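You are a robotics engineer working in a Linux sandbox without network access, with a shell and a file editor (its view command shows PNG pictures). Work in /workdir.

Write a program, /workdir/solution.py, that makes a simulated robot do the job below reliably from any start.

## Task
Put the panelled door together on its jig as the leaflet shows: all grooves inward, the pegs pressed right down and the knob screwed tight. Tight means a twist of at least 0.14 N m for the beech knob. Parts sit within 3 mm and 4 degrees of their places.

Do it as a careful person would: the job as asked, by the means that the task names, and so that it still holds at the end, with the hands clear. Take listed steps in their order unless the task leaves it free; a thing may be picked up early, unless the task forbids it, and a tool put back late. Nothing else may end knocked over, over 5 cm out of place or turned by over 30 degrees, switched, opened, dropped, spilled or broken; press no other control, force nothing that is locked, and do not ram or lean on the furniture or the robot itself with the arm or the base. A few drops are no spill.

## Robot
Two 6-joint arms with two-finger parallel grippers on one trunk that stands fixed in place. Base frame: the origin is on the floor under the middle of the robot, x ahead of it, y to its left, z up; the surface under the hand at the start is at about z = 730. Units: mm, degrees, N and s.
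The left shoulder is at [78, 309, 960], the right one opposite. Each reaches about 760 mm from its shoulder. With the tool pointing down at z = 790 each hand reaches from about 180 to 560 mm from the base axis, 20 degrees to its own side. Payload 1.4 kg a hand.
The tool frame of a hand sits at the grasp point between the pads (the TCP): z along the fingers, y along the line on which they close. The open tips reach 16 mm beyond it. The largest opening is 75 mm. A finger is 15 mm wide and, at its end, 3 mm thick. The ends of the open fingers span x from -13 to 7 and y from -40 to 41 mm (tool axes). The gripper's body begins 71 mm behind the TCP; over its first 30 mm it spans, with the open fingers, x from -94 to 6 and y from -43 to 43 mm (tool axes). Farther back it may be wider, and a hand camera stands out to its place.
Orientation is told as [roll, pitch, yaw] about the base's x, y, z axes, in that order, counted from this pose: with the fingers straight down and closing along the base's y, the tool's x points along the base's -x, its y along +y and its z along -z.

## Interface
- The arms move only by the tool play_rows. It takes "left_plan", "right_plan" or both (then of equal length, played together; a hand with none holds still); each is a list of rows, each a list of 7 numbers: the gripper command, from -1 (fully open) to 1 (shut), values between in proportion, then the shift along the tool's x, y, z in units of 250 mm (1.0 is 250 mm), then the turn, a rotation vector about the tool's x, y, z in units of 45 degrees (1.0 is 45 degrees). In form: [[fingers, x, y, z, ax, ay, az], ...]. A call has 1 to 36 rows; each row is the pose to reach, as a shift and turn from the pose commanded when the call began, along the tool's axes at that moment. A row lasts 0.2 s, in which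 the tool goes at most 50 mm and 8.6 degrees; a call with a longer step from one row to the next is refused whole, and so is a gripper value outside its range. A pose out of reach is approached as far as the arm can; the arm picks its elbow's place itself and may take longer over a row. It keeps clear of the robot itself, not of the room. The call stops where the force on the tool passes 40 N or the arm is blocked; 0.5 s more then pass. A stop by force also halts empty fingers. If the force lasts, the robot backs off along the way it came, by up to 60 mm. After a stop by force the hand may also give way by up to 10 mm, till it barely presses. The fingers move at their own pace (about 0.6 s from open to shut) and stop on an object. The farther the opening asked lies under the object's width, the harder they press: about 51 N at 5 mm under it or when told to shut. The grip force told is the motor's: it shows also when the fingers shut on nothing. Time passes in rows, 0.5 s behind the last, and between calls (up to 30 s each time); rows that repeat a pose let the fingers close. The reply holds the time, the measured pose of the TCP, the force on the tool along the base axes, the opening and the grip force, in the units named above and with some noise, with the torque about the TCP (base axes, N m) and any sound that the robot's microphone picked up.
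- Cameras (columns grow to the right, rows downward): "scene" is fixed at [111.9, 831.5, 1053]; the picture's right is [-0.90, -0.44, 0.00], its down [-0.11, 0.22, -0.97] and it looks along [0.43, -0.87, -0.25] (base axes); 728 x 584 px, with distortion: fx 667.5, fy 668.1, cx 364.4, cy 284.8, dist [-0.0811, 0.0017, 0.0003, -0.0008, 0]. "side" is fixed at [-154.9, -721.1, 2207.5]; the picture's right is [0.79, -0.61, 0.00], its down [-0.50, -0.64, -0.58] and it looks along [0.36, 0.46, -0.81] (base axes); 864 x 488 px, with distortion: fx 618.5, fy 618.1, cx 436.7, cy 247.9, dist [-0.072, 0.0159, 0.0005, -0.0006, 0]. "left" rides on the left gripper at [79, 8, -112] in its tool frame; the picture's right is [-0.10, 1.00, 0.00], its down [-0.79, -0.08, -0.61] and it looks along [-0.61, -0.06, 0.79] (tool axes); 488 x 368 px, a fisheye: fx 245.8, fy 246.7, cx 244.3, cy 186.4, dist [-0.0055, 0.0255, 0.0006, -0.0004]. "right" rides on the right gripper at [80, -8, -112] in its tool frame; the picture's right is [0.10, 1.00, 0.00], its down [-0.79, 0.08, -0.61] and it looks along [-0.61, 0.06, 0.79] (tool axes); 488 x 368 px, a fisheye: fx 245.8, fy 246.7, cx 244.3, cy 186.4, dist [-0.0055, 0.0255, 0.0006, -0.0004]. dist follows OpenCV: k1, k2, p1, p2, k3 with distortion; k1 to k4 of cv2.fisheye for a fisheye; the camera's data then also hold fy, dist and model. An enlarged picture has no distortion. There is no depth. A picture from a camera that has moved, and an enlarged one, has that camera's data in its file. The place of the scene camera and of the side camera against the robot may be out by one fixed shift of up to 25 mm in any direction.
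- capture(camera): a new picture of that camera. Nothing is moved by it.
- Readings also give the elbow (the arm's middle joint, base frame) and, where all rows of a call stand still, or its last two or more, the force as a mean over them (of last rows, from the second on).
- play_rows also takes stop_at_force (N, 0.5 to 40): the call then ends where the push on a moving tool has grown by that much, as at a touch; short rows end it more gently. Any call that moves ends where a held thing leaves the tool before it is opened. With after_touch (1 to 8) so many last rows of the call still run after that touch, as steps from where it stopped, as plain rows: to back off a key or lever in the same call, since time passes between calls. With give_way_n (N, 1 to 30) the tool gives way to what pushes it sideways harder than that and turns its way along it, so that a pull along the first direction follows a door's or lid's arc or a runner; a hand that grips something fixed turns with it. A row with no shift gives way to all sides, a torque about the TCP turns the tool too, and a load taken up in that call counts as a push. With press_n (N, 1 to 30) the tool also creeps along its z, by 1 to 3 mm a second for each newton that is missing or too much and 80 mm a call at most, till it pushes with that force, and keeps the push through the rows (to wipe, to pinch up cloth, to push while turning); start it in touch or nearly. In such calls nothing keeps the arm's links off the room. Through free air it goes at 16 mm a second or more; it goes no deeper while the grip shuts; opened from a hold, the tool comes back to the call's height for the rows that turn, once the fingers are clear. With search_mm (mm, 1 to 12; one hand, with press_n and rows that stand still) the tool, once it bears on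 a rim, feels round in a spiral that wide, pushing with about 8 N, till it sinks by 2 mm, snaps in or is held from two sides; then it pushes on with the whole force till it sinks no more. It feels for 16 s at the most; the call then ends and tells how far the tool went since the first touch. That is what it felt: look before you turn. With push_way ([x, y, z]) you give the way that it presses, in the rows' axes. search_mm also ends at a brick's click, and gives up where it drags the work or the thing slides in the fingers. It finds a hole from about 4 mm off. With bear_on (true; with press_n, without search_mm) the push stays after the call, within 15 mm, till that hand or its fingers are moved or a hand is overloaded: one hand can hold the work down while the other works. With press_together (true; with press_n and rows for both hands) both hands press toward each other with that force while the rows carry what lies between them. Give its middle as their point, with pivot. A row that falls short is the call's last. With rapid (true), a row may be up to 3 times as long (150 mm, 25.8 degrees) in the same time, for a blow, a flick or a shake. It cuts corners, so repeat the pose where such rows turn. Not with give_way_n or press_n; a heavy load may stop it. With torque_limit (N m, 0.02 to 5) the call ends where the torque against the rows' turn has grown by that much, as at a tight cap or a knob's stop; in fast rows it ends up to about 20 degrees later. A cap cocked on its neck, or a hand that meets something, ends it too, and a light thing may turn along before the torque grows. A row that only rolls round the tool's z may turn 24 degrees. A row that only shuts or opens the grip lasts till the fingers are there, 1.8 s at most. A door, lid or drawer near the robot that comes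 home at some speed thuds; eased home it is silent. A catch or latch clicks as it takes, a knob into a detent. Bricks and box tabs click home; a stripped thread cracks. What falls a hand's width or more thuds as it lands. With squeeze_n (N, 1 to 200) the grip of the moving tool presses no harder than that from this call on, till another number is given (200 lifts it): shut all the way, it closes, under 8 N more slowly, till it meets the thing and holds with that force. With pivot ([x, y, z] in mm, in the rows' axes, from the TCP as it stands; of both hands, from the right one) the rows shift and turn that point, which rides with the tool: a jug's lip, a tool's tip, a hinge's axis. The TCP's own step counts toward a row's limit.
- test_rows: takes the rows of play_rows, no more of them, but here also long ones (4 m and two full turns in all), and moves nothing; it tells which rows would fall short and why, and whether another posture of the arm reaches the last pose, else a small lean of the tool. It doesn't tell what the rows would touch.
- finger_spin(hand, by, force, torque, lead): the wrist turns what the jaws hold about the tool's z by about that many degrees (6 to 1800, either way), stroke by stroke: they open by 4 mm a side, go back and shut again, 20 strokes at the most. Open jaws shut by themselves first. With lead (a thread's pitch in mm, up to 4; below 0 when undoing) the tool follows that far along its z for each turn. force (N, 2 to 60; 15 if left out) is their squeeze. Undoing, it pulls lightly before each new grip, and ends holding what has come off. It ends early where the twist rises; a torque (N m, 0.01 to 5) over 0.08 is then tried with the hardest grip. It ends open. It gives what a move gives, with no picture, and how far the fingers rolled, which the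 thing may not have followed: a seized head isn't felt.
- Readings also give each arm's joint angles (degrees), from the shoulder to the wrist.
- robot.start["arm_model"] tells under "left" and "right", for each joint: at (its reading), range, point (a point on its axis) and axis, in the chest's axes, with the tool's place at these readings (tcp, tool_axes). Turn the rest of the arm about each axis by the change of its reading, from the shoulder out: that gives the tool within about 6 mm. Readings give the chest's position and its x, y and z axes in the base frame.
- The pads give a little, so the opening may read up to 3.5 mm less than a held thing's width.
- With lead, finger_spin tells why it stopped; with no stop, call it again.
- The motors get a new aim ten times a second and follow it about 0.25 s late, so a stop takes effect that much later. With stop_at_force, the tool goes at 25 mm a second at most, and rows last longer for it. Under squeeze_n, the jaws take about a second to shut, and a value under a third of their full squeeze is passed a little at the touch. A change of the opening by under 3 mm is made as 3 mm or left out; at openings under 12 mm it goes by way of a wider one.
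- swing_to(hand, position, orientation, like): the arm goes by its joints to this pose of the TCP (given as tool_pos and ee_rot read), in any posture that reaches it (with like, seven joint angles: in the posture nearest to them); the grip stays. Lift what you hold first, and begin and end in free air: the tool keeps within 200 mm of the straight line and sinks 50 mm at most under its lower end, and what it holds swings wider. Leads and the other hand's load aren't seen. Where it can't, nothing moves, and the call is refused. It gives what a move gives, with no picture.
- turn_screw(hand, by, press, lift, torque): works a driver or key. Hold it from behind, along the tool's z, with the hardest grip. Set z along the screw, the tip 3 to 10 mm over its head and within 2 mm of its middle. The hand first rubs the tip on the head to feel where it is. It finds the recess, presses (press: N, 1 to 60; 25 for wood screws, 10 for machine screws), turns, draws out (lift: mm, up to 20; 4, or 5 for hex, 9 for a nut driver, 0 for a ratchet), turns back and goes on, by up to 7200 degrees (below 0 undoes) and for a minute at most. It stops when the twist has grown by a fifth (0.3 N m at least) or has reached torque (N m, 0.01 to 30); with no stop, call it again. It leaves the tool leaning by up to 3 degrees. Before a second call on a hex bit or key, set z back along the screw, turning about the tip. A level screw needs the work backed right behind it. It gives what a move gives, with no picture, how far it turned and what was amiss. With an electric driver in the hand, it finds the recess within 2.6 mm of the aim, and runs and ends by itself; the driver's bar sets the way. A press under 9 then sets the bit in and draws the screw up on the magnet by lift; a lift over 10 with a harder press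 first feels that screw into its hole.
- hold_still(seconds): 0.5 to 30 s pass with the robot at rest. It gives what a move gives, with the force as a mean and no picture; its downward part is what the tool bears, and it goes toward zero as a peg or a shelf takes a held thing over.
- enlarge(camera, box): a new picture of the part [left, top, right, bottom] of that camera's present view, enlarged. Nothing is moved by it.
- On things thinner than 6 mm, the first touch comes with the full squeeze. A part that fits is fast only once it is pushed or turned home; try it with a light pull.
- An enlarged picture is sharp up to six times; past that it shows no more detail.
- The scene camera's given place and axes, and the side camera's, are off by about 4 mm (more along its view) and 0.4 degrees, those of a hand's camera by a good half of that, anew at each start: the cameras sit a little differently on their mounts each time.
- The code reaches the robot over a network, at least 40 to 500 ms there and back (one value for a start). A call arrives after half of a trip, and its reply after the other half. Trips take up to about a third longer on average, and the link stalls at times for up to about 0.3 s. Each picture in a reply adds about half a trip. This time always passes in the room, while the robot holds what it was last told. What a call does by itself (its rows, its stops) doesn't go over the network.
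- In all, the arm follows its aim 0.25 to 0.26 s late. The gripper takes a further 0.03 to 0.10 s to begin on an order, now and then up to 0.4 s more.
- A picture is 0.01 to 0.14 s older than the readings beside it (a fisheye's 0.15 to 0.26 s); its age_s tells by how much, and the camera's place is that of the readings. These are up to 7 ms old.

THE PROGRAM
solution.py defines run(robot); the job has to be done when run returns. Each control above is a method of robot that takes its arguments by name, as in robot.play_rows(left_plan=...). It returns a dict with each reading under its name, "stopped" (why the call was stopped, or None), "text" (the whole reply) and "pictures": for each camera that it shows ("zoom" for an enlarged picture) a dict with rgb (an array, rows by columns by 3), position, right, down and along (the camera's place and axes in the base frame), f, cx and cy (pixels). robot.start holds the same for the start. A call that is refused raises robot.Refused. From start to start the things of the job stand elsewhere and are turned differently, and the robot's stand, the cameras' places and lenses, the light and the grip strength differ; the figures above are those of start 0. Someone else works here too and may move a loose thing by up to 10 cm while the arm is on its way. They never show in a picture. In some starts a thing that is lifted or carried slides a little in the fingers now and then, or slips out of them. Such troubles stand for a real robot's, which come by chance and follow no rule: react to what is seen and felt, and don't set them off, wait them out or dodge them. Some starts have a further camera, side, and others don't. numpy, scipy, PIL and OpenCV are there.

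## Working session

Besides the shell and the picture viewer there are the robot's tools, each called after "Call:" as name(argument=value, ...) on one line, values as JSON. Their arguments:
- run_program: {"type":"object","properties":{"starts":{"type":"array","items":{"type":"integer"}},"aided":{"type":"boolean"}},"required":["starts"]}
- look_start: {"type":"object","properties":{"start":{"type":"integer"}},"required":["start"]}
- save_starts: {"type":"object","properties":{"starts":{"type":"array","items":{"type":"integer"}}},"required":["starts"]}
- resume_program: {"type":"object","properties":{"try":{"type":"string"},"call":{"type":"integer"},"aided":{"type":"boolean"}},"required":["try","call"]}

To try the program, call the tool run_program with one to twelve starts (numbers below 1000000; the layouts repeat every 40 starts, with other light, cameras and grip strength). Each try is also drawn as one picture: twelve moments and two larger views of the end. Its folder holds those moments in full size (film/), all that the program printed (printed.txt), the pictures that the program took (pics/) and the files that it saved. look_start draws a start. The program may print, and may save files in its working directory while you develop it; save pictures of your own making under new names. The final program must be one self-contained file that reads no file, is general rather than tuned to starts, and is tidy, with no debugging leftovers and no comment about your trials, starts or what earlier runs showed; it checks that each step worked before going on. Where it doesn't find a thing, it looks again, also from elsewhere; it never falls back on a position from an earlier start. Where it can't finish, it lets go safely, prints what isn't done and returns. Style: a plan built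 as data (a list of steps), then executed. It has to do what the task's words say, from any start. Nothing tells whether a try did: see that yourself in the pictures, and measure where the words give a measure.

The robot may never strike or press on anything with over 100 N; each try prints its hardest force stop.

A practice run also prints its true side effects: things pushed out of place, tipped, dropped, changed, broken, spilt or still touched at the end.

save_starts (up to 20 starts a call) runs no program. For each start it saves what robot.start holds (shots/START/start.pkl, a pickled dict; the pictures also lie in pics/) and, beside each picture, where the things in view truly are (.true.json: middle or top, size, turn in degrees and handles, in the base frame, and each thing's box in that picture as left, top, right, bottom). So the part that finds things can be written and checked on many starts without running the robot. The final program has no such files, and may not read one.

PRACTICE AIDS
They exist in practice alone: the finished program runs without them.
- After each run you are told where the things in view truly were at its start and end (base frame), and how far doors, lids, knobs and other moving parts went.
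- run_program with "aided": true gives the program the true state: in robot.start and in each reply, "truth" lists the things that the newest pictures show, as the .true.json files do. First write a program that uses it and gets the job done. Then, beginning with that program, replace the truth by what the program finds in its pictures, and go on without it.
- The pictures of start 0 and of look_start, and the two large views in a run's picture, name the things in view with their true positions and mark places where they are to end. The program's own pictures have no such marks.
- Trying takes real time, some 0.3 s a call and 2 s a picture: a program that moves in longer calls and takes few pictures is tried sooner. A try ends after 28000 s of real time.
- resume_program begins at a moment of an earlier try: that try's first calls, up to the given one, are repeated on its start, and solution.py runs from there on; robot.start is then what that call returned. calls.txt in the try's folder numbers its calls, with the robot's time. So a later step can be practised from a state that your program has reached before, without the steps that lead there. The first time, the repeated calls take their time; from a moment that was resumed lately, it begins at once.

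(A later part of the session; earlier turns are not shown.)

```bash
cd /workdir; cat dev/src/4_filter.py
```

```text
# ------------------------------------------------------------------ what is known of the world

LYING, PILED = (1, 1, 0, 0, 0, 1), (1, 1, 0.5, 1, 0.5, 1)    # how a thing can move that lies flat, or on other things
JOINT_TYPICAL = np.array([10, 30, 85, 65, 90, 0], float)
# Spread of each joint's error in degrees: offset, gain, sag, slow drift and play.
JOINT_ERRORS = np.array([[2.2] * 6, [0.5] * 6, [0, 0.6, 0.6, 0.6, 0.3, 0], [0.12] * 6, [0.04, 0.04, 0.04, 0.08, 0.08, 0.1]])


def point_rows(twists, point):
    """How a point moves with each of these twists about the origin."""
    return twists[:3] + np.cross(twists[3:].T, point).T


def piled(T):
    return abs(T[2, 3]) > 2.5 or T[2, 2] < 0.999


class Frame:
    """A pose that the filter estimates."""

    def __init__(self, T):
        self.T, self.index = T, None

    def pose(self):
        return self.T

    def shift(self, d):
        self.T = self.T @ pose(d[:3], d[3:])


class Thing(Frame):
    """A part or a fixture. While a hand holds it, T is its pose in that hand's tool frame."""

    def __init__(self, kind, T):
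        super().__init__(T)
        self.kind, self.shape = kind, SHAPES[kind]
        self.hand = self.goal = None
        self.fixed = self.lost = False
        self.trail = []    # the poses from which it may have fallen

    def pose(self):
        return self.T if self.hand is None else self.hand.pose() @ self.T

    def jacobian(self, size):
        A = np.zeros((6, size)) if self.hand is None else self.hand.jacobian(size)
        A[:, self.index] += adjoint(self.pose())
        return A


class ArmModel:
    """Where an arm's tool and camera truly are, given its joint readings."""

    def __init__(self, world, side, tool, camera):
        self.world, self.side = world, side
        self.shoulder = pose((60, 300 * side, 960))
        self.root = world.add(Frame(self.shoulder), [8] * 3 + [0.15] * 3)
        self.mount = world.add(Frame(inv(tool) @ camera), [2.0] * 3 + [0.25] * 3)
        self.errors, self.index = np.zeros_like(JOINT_ERRORS), None
        world.add(self, JOINT_ERRORS.ravel())
        self.q, self.gap, self.tool = inverse(side, moved(TOOL_DOWN, 400, 300 * side, 850)), 75.0, None
        rows = point_rows(self.jacobian(len(world.P)), self.pose()[:3, 3])
        rows[:, world.base.index] = 0
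        world.measure(rows, np.zeros(3), 2.5)    # mid-reach the fingertips are near their readings, whatever the angles' errors
        self.q, self.tool = inverse(side, tool), None

    def shift(self, d):
        self.errors = self.errors + d.reshape(-1, 6)
        self.tool = None

    def basis(self, q):
        T, points, axes = chain(self.side, q)
        lever = np.cross(apply(T, (-44, 0, -110)) - points, (0, 0, -1))
        sag = (lever * axes).sum(1) / 300 - (0, 1.2, 0.8, 0, 0, 0)
        return np.array([np.ones(6), (q - JOINT_TYPICAL) / 100, sag, np.ones(6), np.ones(6)])

    def stand(self):
        return self.world.base.T @ self.root.T @ inv(self.shoulder)

    def joint_errors(self, q):
        return (self.errors * self.basis(q)).sum(0)

    def pose_at(self, q):
        return self.stand() @ forward(self.side, q + self.joint_errors(q))

    def pose(self):
        if self.tool is None:
            self.tool = self.pose_at(self.q)
        return self.tool

    def camera(self):
        return self.pose() @ self.mount.T

    def joints_for(self, T):
        """The joint readings at which the tool is truly at T, or None."""
        q = inverse(self.side, inv(self.stand()) @ T)
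        return None if q is None else q - self.joint_errors(q - self.errors[0])

    def jacobian(self, size):
        A, stand, basis = np.zeros((6, size)), self.stand(), self.basis(self.q)
        _, points, axes = chain(self.side, self.q + (self.errors * basis).sum(0))
        axes = axes @ stand[:3, :3].T * RAD
        twists = np.c_[np.cross(apply(stand, points), axes), axes].T
        A[:, self.index] = np.tile(twists, len(basis)) * basis.ravel()
        A[:, self.world.base.index] = adjoint(self.world.base.T)
        A[:, self.root.index] = adjoint(self.world.base.T @ self.root.T)
        return A

    def camera_jacobian(self, size):
        A = self.jacobian(size)
        A[:, self.mount.index] += adjoint(self.camera())
        return A

    def set_reading(self, tool):
        q = inverse(self.side, tool)
        if q is not None:
            travel = np.abs(q - self.q).sum()
            for row, length in ((3, 80.0), (4, 1.0)):
                keep = math.exp(-travel / length)
                self.errors[row] *= keep
                self.world.blur(self.index[6 * row:6 * row + 6], JOINT_ERRORS[row] * math.sqrt(1 - keep ** 2), keep)
            self.q, self.tool = q, None


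class World:
    """A Kalman filter over the robot's stand, the arms' errors and the poses of all things."""

    def __init__(self):
        self.blocks, self.things, self.P = [], [], np.zeros((0, 0))
        self.random = np.random.default_rng(0)
        self.base = self.add(Frame(np.eye(4)), [15, 15, 3, 0.05, 0.05, 1.5])
        self.board, self.jig = self.add_thing("board", np.eye(4), 0), self.add_thing("jig", np.eye(4), 0)
        self.board.fixed = self.jig.fixed = True
        self.base.shape = SHAPES["pedestal"]

    def add(self, item, sigma):
        size, sigma = len(self.P), np.asarray(sigma, float)
        item.index = np.arange(size, size + len(sigma))
        self.P = np.pad(self.P, (0, len(sigma)))
        self.P[item.index, item.index] = sigma ** 2
        self.blocks.append(item)
        return item

    def add_thing(self, kind, T, sigma):
        self.things.append(self.add(Thing(kind, T), np.multiply(sigma, LYING)))
        return self.things[-1]

    def blur(self, index, sigma, keep=1.0):
        self.P[index] *= keep
        self.P[:, index] *= keep
        self.P[index, index] += np.asarray(sigma, float) ** 2

    def put(self, thing, T, sigma, hand=None):
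        """Start a thing's estimate afresh at T."""
        thing.hand, thing.lost, thing.trail = hand, False, []
        thing.T = T if hand is None else inv(hand.pose()) @ T
        self.blur(thing.index, sigma, 0.0)

    def found_at(self, thing, T, mm=1.5):
        self.put(thing, T, np.multiply(mm, PILED if piled(T) else LYING))

    def let_fall(self, thing, since):
        """A held thing has left the fingers on its way from since: it lies about there if it was down already, else it is lost."""
        T = thing.pose()
        way = np.linalg.norm(T[:2, 3] - since[:2, 3])
        trail = [T] + blend(T, since, 1 + int(way / 11))[:11]
        self.put(thing, flat(*trail[len(trail) // 2][:2, 3], yaw_of(T)), np.multiply(4, LYING))
        if max(T[2, 3], since[2, 3]) > 5:
            thing.lost, thing.trail = True, trail

    def attach(self, thing, hand, turn):
        """From now on the thing rides with this hand; its frame is turned by turn, which leaves its looks the same."""
        size, T = len(self.P), thing.pose() @ turn
        F = np.eye(size)
        F[thing.index] = np.linalg.solve(adjoint(T), thing.jacobian(size) - hand.jacobian(size))
        thing.hand, thing.T, self.P = hand, inv(hand.pose()) @ T, F @ self.P @ F.T

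    def disturb(self, thing, mm):
        """A lying thing may have been pushed by about this much."""
        self.blur(thing.index, np.multiply((mm, mm, 0, 0, 0, min(mm * 100 / thing.shape.length, 2 * mm)), LYING))

    def shift(self, d):
        for item in self.blocks:
            item.shift(d[item.index])

    def measure(self, rows, misses, sigma):
        gain = self.P @ rows.T @ np.linalg.inv(rows @ self.P @ rows.T + sigma ** 2 * np.eye(len(rows)))
        self.shift(gain @ misses)
        self.P = self.P - gain @ rows @ self.P

    def rests_at(self, thing, z):
        """Take in that the thing's bottom was felt to be at this height."""
        place = thing.pose()[:3, 3]
        self.measure(point_rows(thing.jacobian(len(self.P)), place)[2:], [z - place[2]], 0.3)

    def known(self):
        return [thing for thing in self.things if not thing.lost]

    def solids(self, *but):
        """Shape and pose of all that is known to lie about."""
        return [(t.shape, t.T) for t in self.known() if t.hand is None and t not in but]

    def align(self, edges, A, P):
        """Search widely for the twist A x that lays these edges on the picture; give x and what is left of P."""
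        lever = np.array([1, 1, 1, 200, 200, 200])[:, None]
        variance, axes = np.linalg.eigh((lever * A) @ P @ (lever * A).T)
        change = P @ (lever * A).T @ axes / np.sqrt(variance.clip(1e-6))    # of x, for one sigma along each axis
        lines = [e.linearise() for e in edges]
        J = np.concatenate([line[1] for line in lines]) @ A @ change
        width = np.percentile(np.linalg.norm(J, axis=1), 80)
        if width < 0.7:
            return np.zeros(len(P)), P
        reach = round(min(3.5 * width + 2, 45))
        rise = np.concatenate([e.view.edge_profiles(line[0], e.normals, reach)[1] for e, line in zip(edges, lines)])
        rise = (rise / max(np.percentile(rise.max(1), 60), 5)).clip(0, 1) ** 2
        keep = self.random.permutation(len(J))[:350]
        J, rise, best = J[keep], rise[keep], np.zeros((1, 6))
        for jitter in (1.1, 0.5, 0.25, 0.12, 0.06, 0.03):
            blur = max(0.4 * jitter * width, 0.6)
            wide = cv2.dilate(rise, np.ones((1, 2 * int(2 * blur) + 1), np.uint8))
            wide = np.pad(cv2.GaussianBlur(wide, (0, 1), 2 * blur), ((0, 0), (1, 1)))
            trials = np.r_[best, best[np.arange(1500) % len(best)] + jitter * self.random.normal(size=(1500, 6))]
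            column = (2 * (trials @ J.T + reach) + 1.5).clip(0, wide.shape[1] - 1).astype(int)
            score = wide[np.arange(len(J)), column].sum(1) * 40 / (len(J) + 20) - 0.25 * (trials ** 2).sum(1)
            best = trials[np.argsort(-score)[:40]]
        return change @ best[0], P - change @ change.T

    def normal_equations(self, arm, edges, scale):
        """Information and gradient of the robust edge fit."""
        size = len(self.P)
        eye, H, b = arm.camera_jacobian(size), np.zeros((size, size)), np.zeros(size)
        for e in edges:
            px, J, per_mm = e.linearise()
            miss = (px * e.normals).sum(1) - e.found
            noise = np.hypot(0.3, 0.25 * per_mm) * np.where(e.sharp, 1, 2.5)
            weight = (e.strength / e.view.contrast).clip(0, 1) ** 2 / (1 + (miss / (scale * noise)) ** 2) ** 2
            weight /= noise ** 2 * (2 + len(miss) / 25)
            A = e.body.jacobian(size) - eye
            H += A.T @ (J.T @ (J * weight[:, None])) @ A
            b += A.T @ (J.T @ (weight * miss))
        return H, b

    def fit(self, arm, views, offset=(0, 0)):
        """Take in one look of an arm's camera. The search starts offset by so many mm. Gives each thing's agreement."""
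        size, things, wide = len(self.P), self.known(), views[0]
        for view in views:
            view.free[:] = 1
            view.hide_gripper(arm.mount.T, arm.gap)

        def gather(view):
            fingers = finger_edges(view, things, arm) if arm.gap > 74 else []
            return expected_edges(view, things + [self.base], things), fingers

        def advance(step):
            self.shift(step)
            total[:] += step
            for view in views:
                view.camera = arm.camera()

        total, P = np.zeros(size), self.P
        A = arm.camera_jacobian(size)[:2]
        advance(P @ A.T @ np.linalg.solve(A @ P @ A.T, offset))
        edges, fingers = gather(wide)
        groups = [([e for e in edges if e.body.hand is None], self.board)] + [([e], e.body) for e in fingers + edges]
        for group, body in groups:
            if sum(len(e.points) for e in group) >= 8:
                step, P = self.align(group, body.jacobian(size) - arm.camera_jacobian(size), P)
                advance(step)
        H = np.zeros((size, size))
        for used, reach, scales in ((views[:1], 4, (6, 4, 3)), (views, 3, (4, 3, 2.5)), (views, 2, (2.5, 2.5))):
            edges = [e for view in used for e in sum(gather(view), [])]
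            for e in edges:
                e.search(round(max(reach, 0.6 * reach * e.view.f[0] / wide.f[0])))
            for view in used:
                view.contrast = max(6, 0.5 * np.percentile(np.concatenate([[0]] + [e.strength for e in edges if e.view is view]), 70))
            for scale in scales:
                H, b = self.normal_equations(arm, edges, scale)
                advance(self.P @ np.linalg.solve(np.eye(size) + H @ self.P, H @ total - b) - total)
        P = self.P @ np.linalg.inv(np.eye(size) + H @ self.P)
        self.P = (P + P.T) / 2
        return {thing: Agreement([e for e in edges if e.body is thing]) for thing in self.things}

    def first_fit(self, arm, views):
        """Fit an arm's first look, searching from several offsets. Tells whether the jig was recognised."""
        before, results = self.save(), []
        for offset in itertools.product((0, -30, 30), (0, -40, 40)):
            fits = self.fit(arm, views, offset)
            results.append((sum(fit.hits - 0.5 * fit.count for fit in fits.values()), offset))
            self.restore(before)
        fits = self.fit(arm, views, max(results)[1])
        found = fits[self.jig].count > 30 and fits[self.jig].share > 0.8 and fits[self.board].hits > 35
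        if not found:
            self.restore(before)
        return found

    def take_in(self, arm, views):
        """Fit a look; things that don't fit where they were get a wider search, or are given up as lost."""
        before = self.save()
        fits = self.fit(arm, views)
        doubtful = [t for t, fit in fits.items() if fit.poor and not t.fixed and t.hand is None]
        if doubtful:
            found = {t: self.settle(t, views, t.T, piled(t.T)) for t in doubtful}
            self.restore(before)
            for thing, (fit, T) in found.items():
                if fit.good and fit.hits > fits[thing].hits:
                    self.found_at(thing, T)
                elif fits[thing].share < 0.3 and fits[thing].count > 40:
                    thing.lost = True
            fits = self.fit(arm, views)
        return fits

    def save(self):
        return self.P.copy(), [dict(vars(item)) for item in self.blocks]

    def restore(self, saved):
        self.P = saved[0].copy()
        for item, fields in zip(self.blocks, saved[1]):
            vars(item).update(fields)

    def settle(self, thing, views, T, on_top=False):
        """Try a thing near pose T, maybe on top of others, in views whose cameras are known; gives the agreement and the pose."""
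        trial = Thing(thing.kind, T)
        things = [t for t in self.known() if t is not thing] + [trial]
        for spread in (5, 2.5, 1) if on_top else (4, 1):
            if on_top:
                trial.T = resting(trial.shape, trial.T, self.solids(thing))
            edges = [e for view in views for e in expected_edges(view, things + [self.base], [trial])]
            if edges:
                sigma = np.multiply((spread, spread, 2, 2, 2, spread * 100 / max(trial.shape.length, 100)), PILED if piled(trial.T) else LYING)
                trial.shift(self.align(edges, adjoint(trial.T), np.diag(sigma ** 2))[0])
        for e in edges:
            e.search(3)
        return Agreement(edges), trial.T

    def explained(self, views, *trials):
        """How well the known things, and these, account for the pictures."""
        things = self.known() + list(trials)
        edges = [e for view in views for e in expected_edges(view, things + [self.base], things)]
        for e in edges:
            e.search(3)
        return Agreement(edges).score

    def find_board(self, views):
        """A first guess at the board: a dark rectangle on the light table."""
        grid = level_grid((160, 800), (-650, 650), 750, 5)
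        _, T = best_match(plan_map(views, grid, [self.base]), grid, 480, range(-20, 21, 2), board_zones)
        self.base.T = inv(moved(T, z=750))

    def find_lost(self, views, thorough):
        """Search these views for the things that are lost, the largest first.

        A thing has to show all its sides. A thorough search asks for less, and also tries it on top of others.
        """
        grid = level_grid((-200, 200), (-430, 430), 15, 2)
        image = plan_map(views, grid, [self.base], footprint(self.board.shape, flat(0, 0), grid, -6))
        for thing in 2 * sorted(self.things, key=lambda t: (t.lost, -t.shape.length * t.shape.width)):
            if thing.lost and thing.kind != "peg":
                guesses = [T @ flat(0, 0, turn) for T in likely_places(thing.shape, image, grid) for turn in range(0, thing.shape.period, 180)]
                results = [self.settle(thing, views, T) for T in guesses]
                results = [(fit, T) for fit, T in results if fit.good and fit.sides > 2 + (thing.shape.length < 300)]
                if results:
                    self.found_at(thing, max(results, key=lambda r: r[0].share)[1])
                elif thorough:
                    self.find_awkward(thing, views, guesses)
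                    thorough = False
            if not thing.lost and thing is not self.board and thing.hand is None:
                image[footprint(thing.shape, thing.T, grid, 3)] = -0.3

    def find_awkward(self, thing, views, guesses):
        """Look for a thing that lies against others, on them or over the board's edge: with it the pictures make more sense."""
        results = [self.settle(thing, views, T) for T in guesses] + [self.settle(thing, views, T, True) for T in guesses + thing.trail]
        results = sorted((r for r in results if r[0].good and r[0].sides > 1), key=lambda r: -r[0].score)[:5]
        without = self.explained(views)
        gain, T = max(((self.explained(views, Thing(thing.kind, T)) - without, T) for _, T in results), key=lambda r: r[0], default=(0, None))
        if gain > 20 * len(views):
            self.found_at(thing, T, 2)


class Agreement:
    """How well a thing's expected edges were found: in all, and on the worst of the sides in sight."""

    def __init__(self, edges):
        hits, side = [np.zeros(0, bool)], [np.zeros(0, int)]
        for e in edges:
            px, J, per_mm = e.linearise()
            near = np.abs((px * e.normals).sum(1) - e.found) < np.where(e.sharp, 0.5, 2.0) + 0.7 * per_mm
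            x, y = (J[:, :3] @ e.body.pose()[:3, :2]).T
            hits.append(near & (e.strength > 0.35 * e.view.contrast))
            side.append(np.where(np.abs(x) > np.abs(y), x > 0, 2 + (y > 0)))
        hits, side = np.concatenate(hits), np.concatenate(side)
        shares = [hits[side == k].mean() for k in range(4) if (side == k).sum() >= 5]
        self.count, self.hits, self.sides = len(hits), hits.sum(), len(shares)
        self.share, self.score = self.hits / max(self.count, 1), self.hits - 1.5 * (self.count - self.hits)
        self.worst = min(shares, default=self.share)
        self.good = self.count >= 15 and self.share > 0.7 and self.worst > (0.35 if self.share < 0.85 else 0.2)
        self.poor = self.count >= 25 and (self.share < 0.6 or self.worst < 0.2)
```

```bash
cd /workdir; cat dev/src/5_arm.py; cat dev/src/2_shapes.py
```

```text
# ------------------------------------------------------------------ moving an arm

# The joints stick by about this many degrees. A fading shake of that size lets them settle on their aim.
STICTION = np.array([0.3, 0.72, -0.6, 0.6, 0.66, 0.52])
SETTLING_BIAS = np.array([-0.05, 0.02, 0.15, -0.05, -0.06, -0.08])
STIFFNESS = np.array([80, 80, 80, 11, 11, 11]) * 1000 * RAD    # N mm per degree
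PARKED = (270, 420, 1000)


class Trouble(Exception):
    """A step did not go as planned."""


def hand_points(gap):
    """Points on the fingers, the gripper's body and the camera, in the tool frame, with a radius each."""
    points = []
    for sign in (-1, 1):
        sections = finger_corners(gap, sign)
        for a, b in zip(sections, sections[1:]):
            for corners in np.linspace(a, b, 2, endpoint=False):
                count = 2 + int((corners[2, 0] - corners[0, 0]) / 14)
                points += [np.linspace(corners[k], corners[k + 2], count) for k in (0, 1)]
    fingers = np.concatenate(points)
    body = np.array(list(itertools.product((-94, -60, -26, 8), (-45, 0, 45), (-60, -100))))
    balls = np.array([(79, 0, -118, 28), (45, 0, -118, 12), (-44, 0, -130, 32), (-44, 0, -180, 38), (-44, 0, -240, 45)])
    return np.r_[fingers, body, balls[:, :3]], np.r_[np.zeros(len(fingers)), np.full(len(body), 3), balls[:, 3]]


def distances(shape, T, points):
    """Signed distance of each point to a shape at pose T."""
    p = apply(inv(T), points)[:, None]
    beyond = np.maximum(shape.boxes[:, :, 0] - p, p - shape.boxes[:, :, 1])
    return (np.linalg.norm(np.maximum(beyond, 0), axis=2) + np.minimum(beyond.max(2), 0)).min(1)


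def rows_between(A, B, mm, degrees):
    return max(1, math.ceil(max(np.linalg.norm(A[:3, 3] - B[:3, 3]) / mm, np.linalg.norm(turn_of(inv(A) @ B)) / degrees)))


class Arm(ArmModel):
    """One arm: its moves, its looks and what it may bump into."""

    def __init__(self, robot, world, name):
        start = robot.start
        tool = from_reading(start[name + "_tool_pos"], start[name + "_ee_rot"])
        super().__init__(world, 1 if name == "left" else -1, tool, View(start["pictures"][name]).given)
        self.robot, self.name = robot, name
        self.command, self.grip, self.load, self.reply, self.views = None, -1.0, None, start, []
        self.idle, self.play_of_tip, self.heard, self.grasp = False, 1.8, "", None

    # -- what is possible

    def reach(self, T, margin=2.0):
        """Joint readings for T if the arm can comfortably get there, else None."""
        q = self.joints_for(T)
        if q is not None and q[2] > 31 and (q > JOINT_LIMITS[:, 0] + margin).all() and (q < JOINT_LIMITS[:, 1] - margin).all():
            return q
        return None

    def stretch(self, T):
        """A cost for how near the arm comes to its limits at T; inf beyond them."""
        q = self.reach(T)
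        if q is None:
            return math.inf
        margin = np.minimum(q - JOINT_LIMITS[:, 0], JOINT_LIMITS[:, 1] - q).min()
        return (max(0, 75 - q[2]) / 20) ** 2 + max(0, 10 - margin) / 4 + (q[4] / 90 - 1) ** 2 + (q[5] / 150) ** 2 + 0.5 * self.idle

    def room(self, points, radii, things):
        """The least distance of these balls from the pedestal, the leaflet and the things, given as (shape, pose)."""
        x, y, z = points.T
        leaflet = np.maximum(0.89 * (196 + 0.51 * z - x), np.maximum(np.abs(y) - 400, z - 260))
        least = min((leaflet - radii).min(), (distances(SHAPES["pedestal"], self.world.base.T, points) - radii).min() - 4)
        low = z - radii < 60
        for shape, T in things:
            if low.any() and np.linalg.norm(points[low] - T[:3, 3], axis=1).min() < shape.length + shape.width:
                least = min(least, (distances(shape, T, points[low]) - radii[low]).min())
        return least

    def allowance(self, q, gap):
        """How far the hand is, by its readings, from where the robot holds it off its own pedestal and shoulder."""
        T = forward(self.side, q)
        if T[0, 3] > 330:
            return math.inf
        points, radii = hand_points(gap)
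        camera = np.linalg.norm(apply(T, (79, 0, -118))[:2] - self.shoulder[:2, 3])
        return min(camera - 88, (distances(SHAPES["pedestal"], np.eye(4), apply(T, points)) - radii).min() - 3)

    def clearance(self, T, gap, things):
        (points, radii), q = hand_points(gap), self.joints_for(T)
        points = apply(T, points)
        return -math.inf if q is None or points[:, 2].min() < 0.5 else min(self.room(points, radii, things), self.allowance(q, gap))

    def hidden(self, T, point):
        """Whether, with the tool at T, the pedestal stands between the camera and this point's surroundings."""
        eye = apply(T, self.mount.T[:3, 3])
        return cast([self.world.base], eye, unit(point + ring(25, 0, 4) - eye))[2].max() >= 0

    def obstacles(self, *but):
        return self.world.solids(self.world.board, *but)

    def carried_points(self):
        points, radii = hand_points(self.gap)
        if self.load is not None:
            points = np.r_[points, apply(self.load.T, self.load.shape.edges[::2])]
        return points, np.pad(radii, (0, len(points) - len(radii)))

    # -- the robot's calls

    def note(self, reply):
        self.reply, self.gap = reply, reply[self.name + "_finger_gap"]
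        self.heard += str(reply.get("heard", ""))
        self.set_reading(from_reading(reply[self.name + "_tool_pos"], reply[self.name + "_ee_rot"]))

    def play(self, joints):
        """Run through these joint positions, a row each."""
        weight = np.array([0, 0, 0 if self.load is None else self.load.shape.weight])
        aims = [forward(self.side, q + self.give(q, weight)) for q in joints]
        while aims:
            if self.command is None:
                self.resume()
            poses = [self.command]
            while aims and len(poses) + rows_between(poses[-1], aims[0], 45, 8) <= 37:
                poses += blend(poses[-1], aims[0], rows_between(poses[-1], aims.pop(0), 45, 8))
            self.command = poses[-1]
            self.send([(D[:3, 3], turn_of(D)) for D in inv(poses[0]) @ poses[1:]])

    def send(self, steps, **options):
        """Play rows. Where they are stopped or fall short, the arm's aim is no longer known."""
        rows = [[self.grip, *(np.divide(shift, 250).tolist()), *(np.divide(turn, 45).tolist())] for shift, turn in steps]
        since = self.load and self.load.pose()
        self.note(self.robot.play_rows(**{self.name + "_plan": rows}, **options))
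        stopped = self.reply["stopped"]
        if stopped or "out of reach" in self.reply["text"]:
            self.command = None
        if stopped and self.load is not None:
            self.note(self.robot.play_rows(**{self.name + "_plan": [[self.grip] + [0.0] * 6] * 5}))
        if self.load is not None and self.gap < self.grasp.width - 5:
            thing, self.load = self.load, None
            self.world.let_fall(thing, since)
            raise Trouble(f"the {thing.kind} slipped out of the fingers")
        if stopped:
            raise Trouble(f"the {self.name} arm was {stopped}")

    def resume(self):
        """Make the arm's aim known again, by aiming at where it stands."""
        self.command = forward(self.side, self.q)
        place, angles = to_reading(self.command)
        with contextlib.suppress(self.robot.Refused):
            self.note(self.robot.swing_to(hand=self.name, position=place, orientation=angles, like=self.reply[self.name + "_joint angles"]))

    def set_gap(self, gap, **options):
        self.grip = float(np.clip(1 - gap / 37.5, -1, 1))
        self.send([(np.zeros(3), np.zeros(3))] * 2, **options)

    # -- moves in the board's frame

    def line(self, A, B, mm):
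        return [self.nearest(T) for T in blend(A, B, rows_between(A, B, mm, mm / 2.5))]

    def inward(self, T):
        return unit((self.world.base.T @ self.shoulder)[:2, 3] - T[:2, 3])

    def nearest(self, T):
        """Joint readings for T, drawn in a little if the arm would be stretched straight there."""
        for back in range(12):
            q = self.joints_for(moved(T, *(back * self.inward(T))))
            if q is not None and q[2] > 19:
                return q
        raise Trouble(f"the {self.name} arm can't reach that far")

    def give(self, q, force):
        """How far beyond q the joints must aim for the fingertips to push with this force."""
        T, points, axes = chain(self.side, q)
        return (np.cross(apply(T, (0, 0, 10)) - points, force @ self.stand()[:3, :3]) * axes).sum(1) / STIFFNESS

    def aim(self, T, force=(0, 0, 0)):
        q = self.nearest(T)
        return q + self.give(q, np.asarray(force, float))

    def holding(self, T):
        """The tool's pose that puts the load at T."""
        return T @ inv(self.load.T)

    def shaken(self, q, rows=10, size=2.4):
        return [q - SETTLING_BIAS + STICTION * a * (-1) ** k for k, a in enumerate(np.linspace(size, 0.7, rows))] + [q - SETTLING_BIAS]

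    def trembling(self, joints, size=1.2):
        return [q - SETTLING_BIAS + STICTION * size * (-1) ** k for k, q in enumerate(joints)] + [joints[-1] - SETTLING_BIAS]

    def follow(self, joints):
        """Run along these joint positions, each joint's aim leading it by what its friction takes."""
        steps = np.diff([self.q, *joints], axis=0)
        aims = [q - SETTLING_BIAS + 0.7 * np.abs(STICTION) * np.tanh(step / 0.1) for q, step in zip(joints, steps)]
        self.play(aims + [aims[-1], joints[-1] - SETTLING_BIAS])

    def slide(self, T, mm=6.0):
        """Go straight to T, so many mm a row."""
        self.follow(self.line(self.pose(), T, mm))

    def tap(self, high, low):
        """Go up to high, and come down to low with every joint moving one way only, so that it lands alike each time."""
        q0, q1, band = self.nearest(high), self.nearest(low), np.abs(STICTION)
        way = np.where(q1 - q0 > band / 2, 1, -1)
        run_up = q0 - way * band * 2.2 * (np.abs(q1 - q0) < 2.5 * band)
        self.play([run_up] * 3 + [q0 + (q1 - q0) * s + 0.8 * way * band - SETTLING_BIAS for s in (0, 0.25, 0.5, 0.7, 0.87, 1)])

    def press(self, T, forces, aside=0.0):
        """Press down at T, ever harder till something snaps, and ease off again."""
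        force = 0
        for force in itertools.takewhile(lambda _: "snap" not in self.heard, forces):
            self.play(self.trembling([self.aim(T, (aside, 0, -force))] * 5))
            if self.pose()[2, 3] < T[2, 3] - 6 - force / 5:
                break
        self.play(self.trembling([self.aim(T, (0, 0, -force * share)) for share in (0.6, 0.3, 0, 0)]))

    def settle(self, T, tolerance=1.0, tries=3, lead=()):
        """Come to rest at T. Gives the error that is left, in mm."""
        q, trim = self.nearest(T), np.zeros(6)
        for _ in range(tries):
            self.play([*lead, *self.shaken(q + trim)])
            error = np.linalg.norm(self.pose()[:3, 3] - T[:3, 3])
            if error < tolerance:
                break
            trim, lead = (trim + 0.7 * (q - self.q)).clip(-1, 1), ()
        return error

    def raised(self, T, height, points):
        """T lifted till the lowest of these points is that high, and drawn in toward the shoulder if it must be."""
        up = moved(T, z=max(0.0, height - apply(T, points)[:, 2].min()))
        return next((U for back in range(0, 60, 4) for U in [moved(up, *(back * self.inward(T)))] if self.reach(U, 0) is not None), None)

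    def route(self, T):
        """Joint positions that lead to T: straight up, across by the joints as low as is clear, straight down."""
        here, (points, radii), things = self.pose(), self.carried_points(), self.obstacles()
        best = None
        for height in (16, 34, 50, 75, 110, 150):
            start, end = self.raised(here, height, points), self.raised(T, height, points)
            if start is None or end is None:
                continue
            q0, q1 = self.joints_for(start), self.joints_for(end)
            count = max(rows_between(start, end, 22, 6), math.ceil(np.abs(q1 - q0).max() / 7))
            across = [q0 + (q1 - q0) * (0.5 - 0.5 * math.cos(s)) for s in np.linspace(0, math.pi, math.ceil(1.25 * count) + 1)]
            placed = [apply(self.pose_at(q), points) for q in across]
            least = [min(self.room(p, radii, things), p[:, 2].min(), self.allowance(q, self.gap) + 8) for p, q in zip(placed, across)]
            spare = min(np.subtract(least, np.minimum(11, np.linspace(least[0], least[-1], len(least)) + 3 * (height > 40))))
            spare = min(spare, min(least) - (11 if height < 40 else 0))
            if best is None or spare > best[0]:
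                best = spare, self.line(here, start, 10) + across[1:] + self.line(end, T, 8)
            if spare > -3.5 * (height > 40):
                return best[1]
        if best is None or best[0] < -8:
            raise Trouble(f"the {self.name} arm finds no clear way")
        return best[1]

    def travel(self, T):
        self.follow(self.route(T))

    def park(self):
        T = self.world.base.T @ moved(TOOL_DOWN, PARKED[0], PARKED[1] * self.side, PARKED[2])
        if np.linalg.norm(self.pose()[:3, 3] - T[:3, 3]) > 50:
            self.travel(T)

    # -- looking

    def shoot(self, details=()):
        """A picture of the hand's camera, and enlarged ones around these points."""
        wide = View(self.robot.capture(camera=self.name)["pictures"][self.name])
        views = [wide]
        for point in details:
            px = wide.project(apply(inv(self.camera()), [point]))[0]
            corner = (px - 100).clip(0, wide.size - 200).round().astype(int).tolist()
            reply = self.robot.enlarge(camera=self.name, box=corner + [c + 200 for c in corner])
            views.append(View(reply["pictures"]["zoom"]))
        return views

    def look(self, *details):
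        self.views = self.shoot(details)
        return self.world.take_in(self, self.views)

    def viewpoint(self, point, distance, yaws):
        """The best tool pose from which the camera sees this point clear of the fingers, with its cost."""
        options = []
        for (rank, yaw), pitch, lean in itertools.product(enumerate(yaws), (10, 0, -12, -25), (0, -15, 15)):
            T = flat(0, 0, yaw) @ pose(turn=(0, pitch, 0)) @ pose(turn=(lean, 0, 0)) @ TOOL_DOWN
            T[:3, 3] = point - apply(T, self.mount.T[:3, 3] + distance * unit(np.array([-0.25, 0, 1])))
            q = self.reach(T, 6)
            if q is not None and q[2] > 40 and self.clearance(T, 75, self.obstacles()) > 15:
                options.append((rank + abs(pitch - 5) / 8 + abs(lean) / 6 + abs(q[0] - 15) / 25 + 20 * self.hidden(T, point), T))
        return min(options, key=lambda option: option[0], default=(math.inf, None))


# ------------------------------------------------------------------ the parts and the gripper

DARK, SIDE, TOP, UNSURE = 0, 1, 2, -9    # how light a face looks


def ring(radius, z, count=16, x=0.0, y=0.0):
    a = np.arange(count) * 2 * math.pi / count
    return np.c_[x + radius * np.cos(a), y + radius * np.sin(a), np.full(count, float(z))]


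class Shape:
    """A union of boxes (x0, x1, y0, y1, z0, z1, tone of the sides, tone of the top), long along x.

    Holes are (x, y, z, radius). A turned part also has a profile of (radius, z), maybe a waist's height, and a tone.
    """

    def __init__(self, boxes, holes=(), profile=(), waist=-1, tone=TOP, period=180, step=4.0):
        table = np.array(boxes, float)
        self.boxes, self.tones = table[:, :6].reshape(-1, 3, 2), table[:, 6:].astype(int)
        self.bounds = np.stack([self.boxes[:, :, 0].min(0), self.boxes[:, :, 1].max(0)], 1)
        self.length, self.width, self.height = self.bounds[:, 1] - self.bounds[:, 0]
        self.holes, self.tone, self.period, self.round = holes, tone, 15 if profile else period, bool(profile)
        self.skin, self.waist = np.concatenate([ring(r, z, 48) for r, z in profile]) if profile else None, waist
        self.weight = 6e-6 * np.diff(self.boxes).prod(1).sum()
        self.edges, self.edge_ways = self.sample_edges(step)

    def contains(self, points):
        p = points[:, None, :]
        return ((p > self.boxes[:, :, 0]) & (p < self.boxes[:, :, 1])).all(2).any(1)

    def sample_edges(self, step):
        """Points on the outer edges of the union, with the direction of each edge."""
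        points, ways = [], []
        for box, axis in itertools.product(self.boxes, range(3)):
            a, b = (axis + 1) % 3, (axis + 2) % 3
            count = max(1, int((box[axis, 1] - box[axis, 0]) / step))
            for i, j in itertools.product((0, 1), repeat=2):
                p = np.zeros((count, 3))
                p[:, axis] = np.linspace(*box[axis], 2 * count + 1)[1::2]
                p[:, a], p[:, b] = box[a, i], box[b, j]
                around = [0.1 * (s * np.eye(3)[a] + t * np.eye(3)[b]) for s in (-1, 1) for t in (-1, 1)]
                p = p[sum(self.contains(p + d).astype(int) for d in around) == 1]
                points.append(p)
                ways.append(np.tile(np.eye(3)[axis], (len(p), 1)))
        return np.concatenate(points), np.concatenate(ways)


def block(x, y, z0, z1, side=SIDE, top=TOP):
    """A box; a single number for x or y is a half width."""
    x, y = ((-v, v) if np.isscalar(v) else sorted(v) for v in (x, y))
    return (*x, *y, z0, z1, side, top)


def grooved(length, width, core, top=19.7):
    return [block(length, width, 0, 6.4, top=UNSURE), block(length, core, 6.4, 13.5, UNSURE), block(length, width, 13.5, top)]


def stile(groove_side):
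    boxes = grooved(160, 19, (12 * groove_side, -19 * groove_side), 20)
    boxes += [block((150.5 * end, 160 * end), 19, 6.4, 13.5) for end in (-1, 1)]
    if groove_side < 0:
        boxes.append(block((STUD - 3, STUD + 3), 3, 20, 32, UNSURE, UNSURE))
    return Shape(boxes, [(x, 3 * groove_side, 20, 5.2) for x in (-PEG_Y, PEG_Y)], period=360)


def muntin(length):
    return Shape(grooved(length, 14.85, 8.3, 19.5) + [block(length + 5, 8.3, 7.8, 12.35)], step=3)


def panel(length):
    return Shape([block(length - 6.2, 21.6, 0, 7.8, UNSURE), block(length, 27.73, 7.8, 12.4),
                  block(length - 12, 16, 12.4, 18, TOP)])


def resting(shape, T, things):
    """The pose in which a shape comes to rest when it is let down at T on these things, given as (shape, pose)."""
    T = flat(T[0, 3], T[1, 3], yaw_of(T))
    sole = np.array([(x, y, box[2, 0]) for box in shape.boxes for x, y in itertools.product(
        *(np.linspace(low + 2, high - 2, 2 + int((high - low) / 7)) for low, high in box[:2]))])
    ground = np.full(len(sole), -20.0)
    for other, U in things:
        p = apply(inv(U) @ T, sole)[:, :2]
        over = ((p[:, None] > other.boxes[:, :2, 0]) & (p[:, None] < other.boxes[:, :2, 1])).all(2)
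        ground = np.maximum(ground, np.where(over, other.boxes[:, 2, 1], -np.inf).max(1) + U[2, 3] + p @ U[2, :2])
    plane = np.c_[np.ones(len(sole)), sole[:, :2]]
    z, along, across = linprog((1, 0, 0), -plane, sole[:, 2] - ground, bounds=[(None, None), (-0.7, 0.7), (-0.7, 0.7)]).x
    return T @ pose((0, 0, z), np.degrees(np.arctan((across, -along, 0))))


STUD, PEG_Y, PEG_HOME, TENON_END, TENON_SPOT = 26.0, 138.0, 3.0, 89.7, 79.0
PEG_RACK = [(-128, -205 - 38 * i) for i in range(4)]
SHAPES = {
    "board": Shape([block(173, 400, -20, 0, TOP, DARK)], step=10),
    "jig": Shape([block((89, 100), 174, 0, 11.8), block((55, 89), (160.7, 174), 0, 11.8),
                  block((55, 89), (-160.7, -174), 0, 11.8), block((-142, -114), (-333.3, -191), 0, 14.4)]),
    "pedestal": Shape([block((-70, 163), 432, 790, 853, UNSURE, UNSURE)], step=500),
    "hinge stile": stile(1),
    "knob stile": stile(-1),
    "end rail": Shape(grooved(61.85, 19.95, (-19.95, 13)) + [block(TENON_END, (-9.6, 13.6), 7.8, 12.35)],
                      [(x, 2, 12.35, 5.9) for x in (-78.1, 78.1)], period=360),
    "middle rail": Shape(grooved(61.85, 17.9, 11) + [block(TENON_END, 11.6, 7.8, 12.35)]),
    "long muntin": muntin(63.7),
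    "short muntin": muntin(37.7),
    "long panel": panel(68.63),
    "short panel": panel(42.66),
    "peg": Shape([block(5, 5, 0, 34, UNSURE, UNSURE)], profile=[(3.85, 0), (5, 1.6), (5, 32.4), (3.85, 34)], tone=DARK),
    "knob": Shape([block(15, 15, 0, 30, UNSURE, UNSURE)], waist=7,
                  profile=[(10, 0), (10, 2.5), (9, 11.5), (13, 13.7), (15, 17), (15, 24), (13, 27.6), (8, 29.6), (1, 30)]),
}

# Cross-sections of a finger from its tip back: tool z, the span in tool x, the thickness.
FINGER = np.array([[16, -2, 7, 2.5], [8, -10, 7, 4.5], [0, -18, 7, 6], [-19, -35, 7, 10.5],
                   [-35, -55, 7, 17], [-45, -90, 8, 25], [-52, -94, 8, 28], [-60, -94, 8, 28]])
TIP = 16.0
# The two outlines of an open finger that meet at its tip, as the hand's camera sees them.
FINGER_OUTLINES = [((-7, 37.3, 10), (-24, 37.9, -7)), ((7, 40, 13), (7, 43.1, -4))]


def finger_corners(gap, sign):
    """The four corners of each cross-section of one finger, in the tool frame."""
    return np.array([[(x, sign * (gap / 2 + y), z) for x in (back, front) for y in (0, thick)]
                     for z, back, front, thick in FINGER])
```

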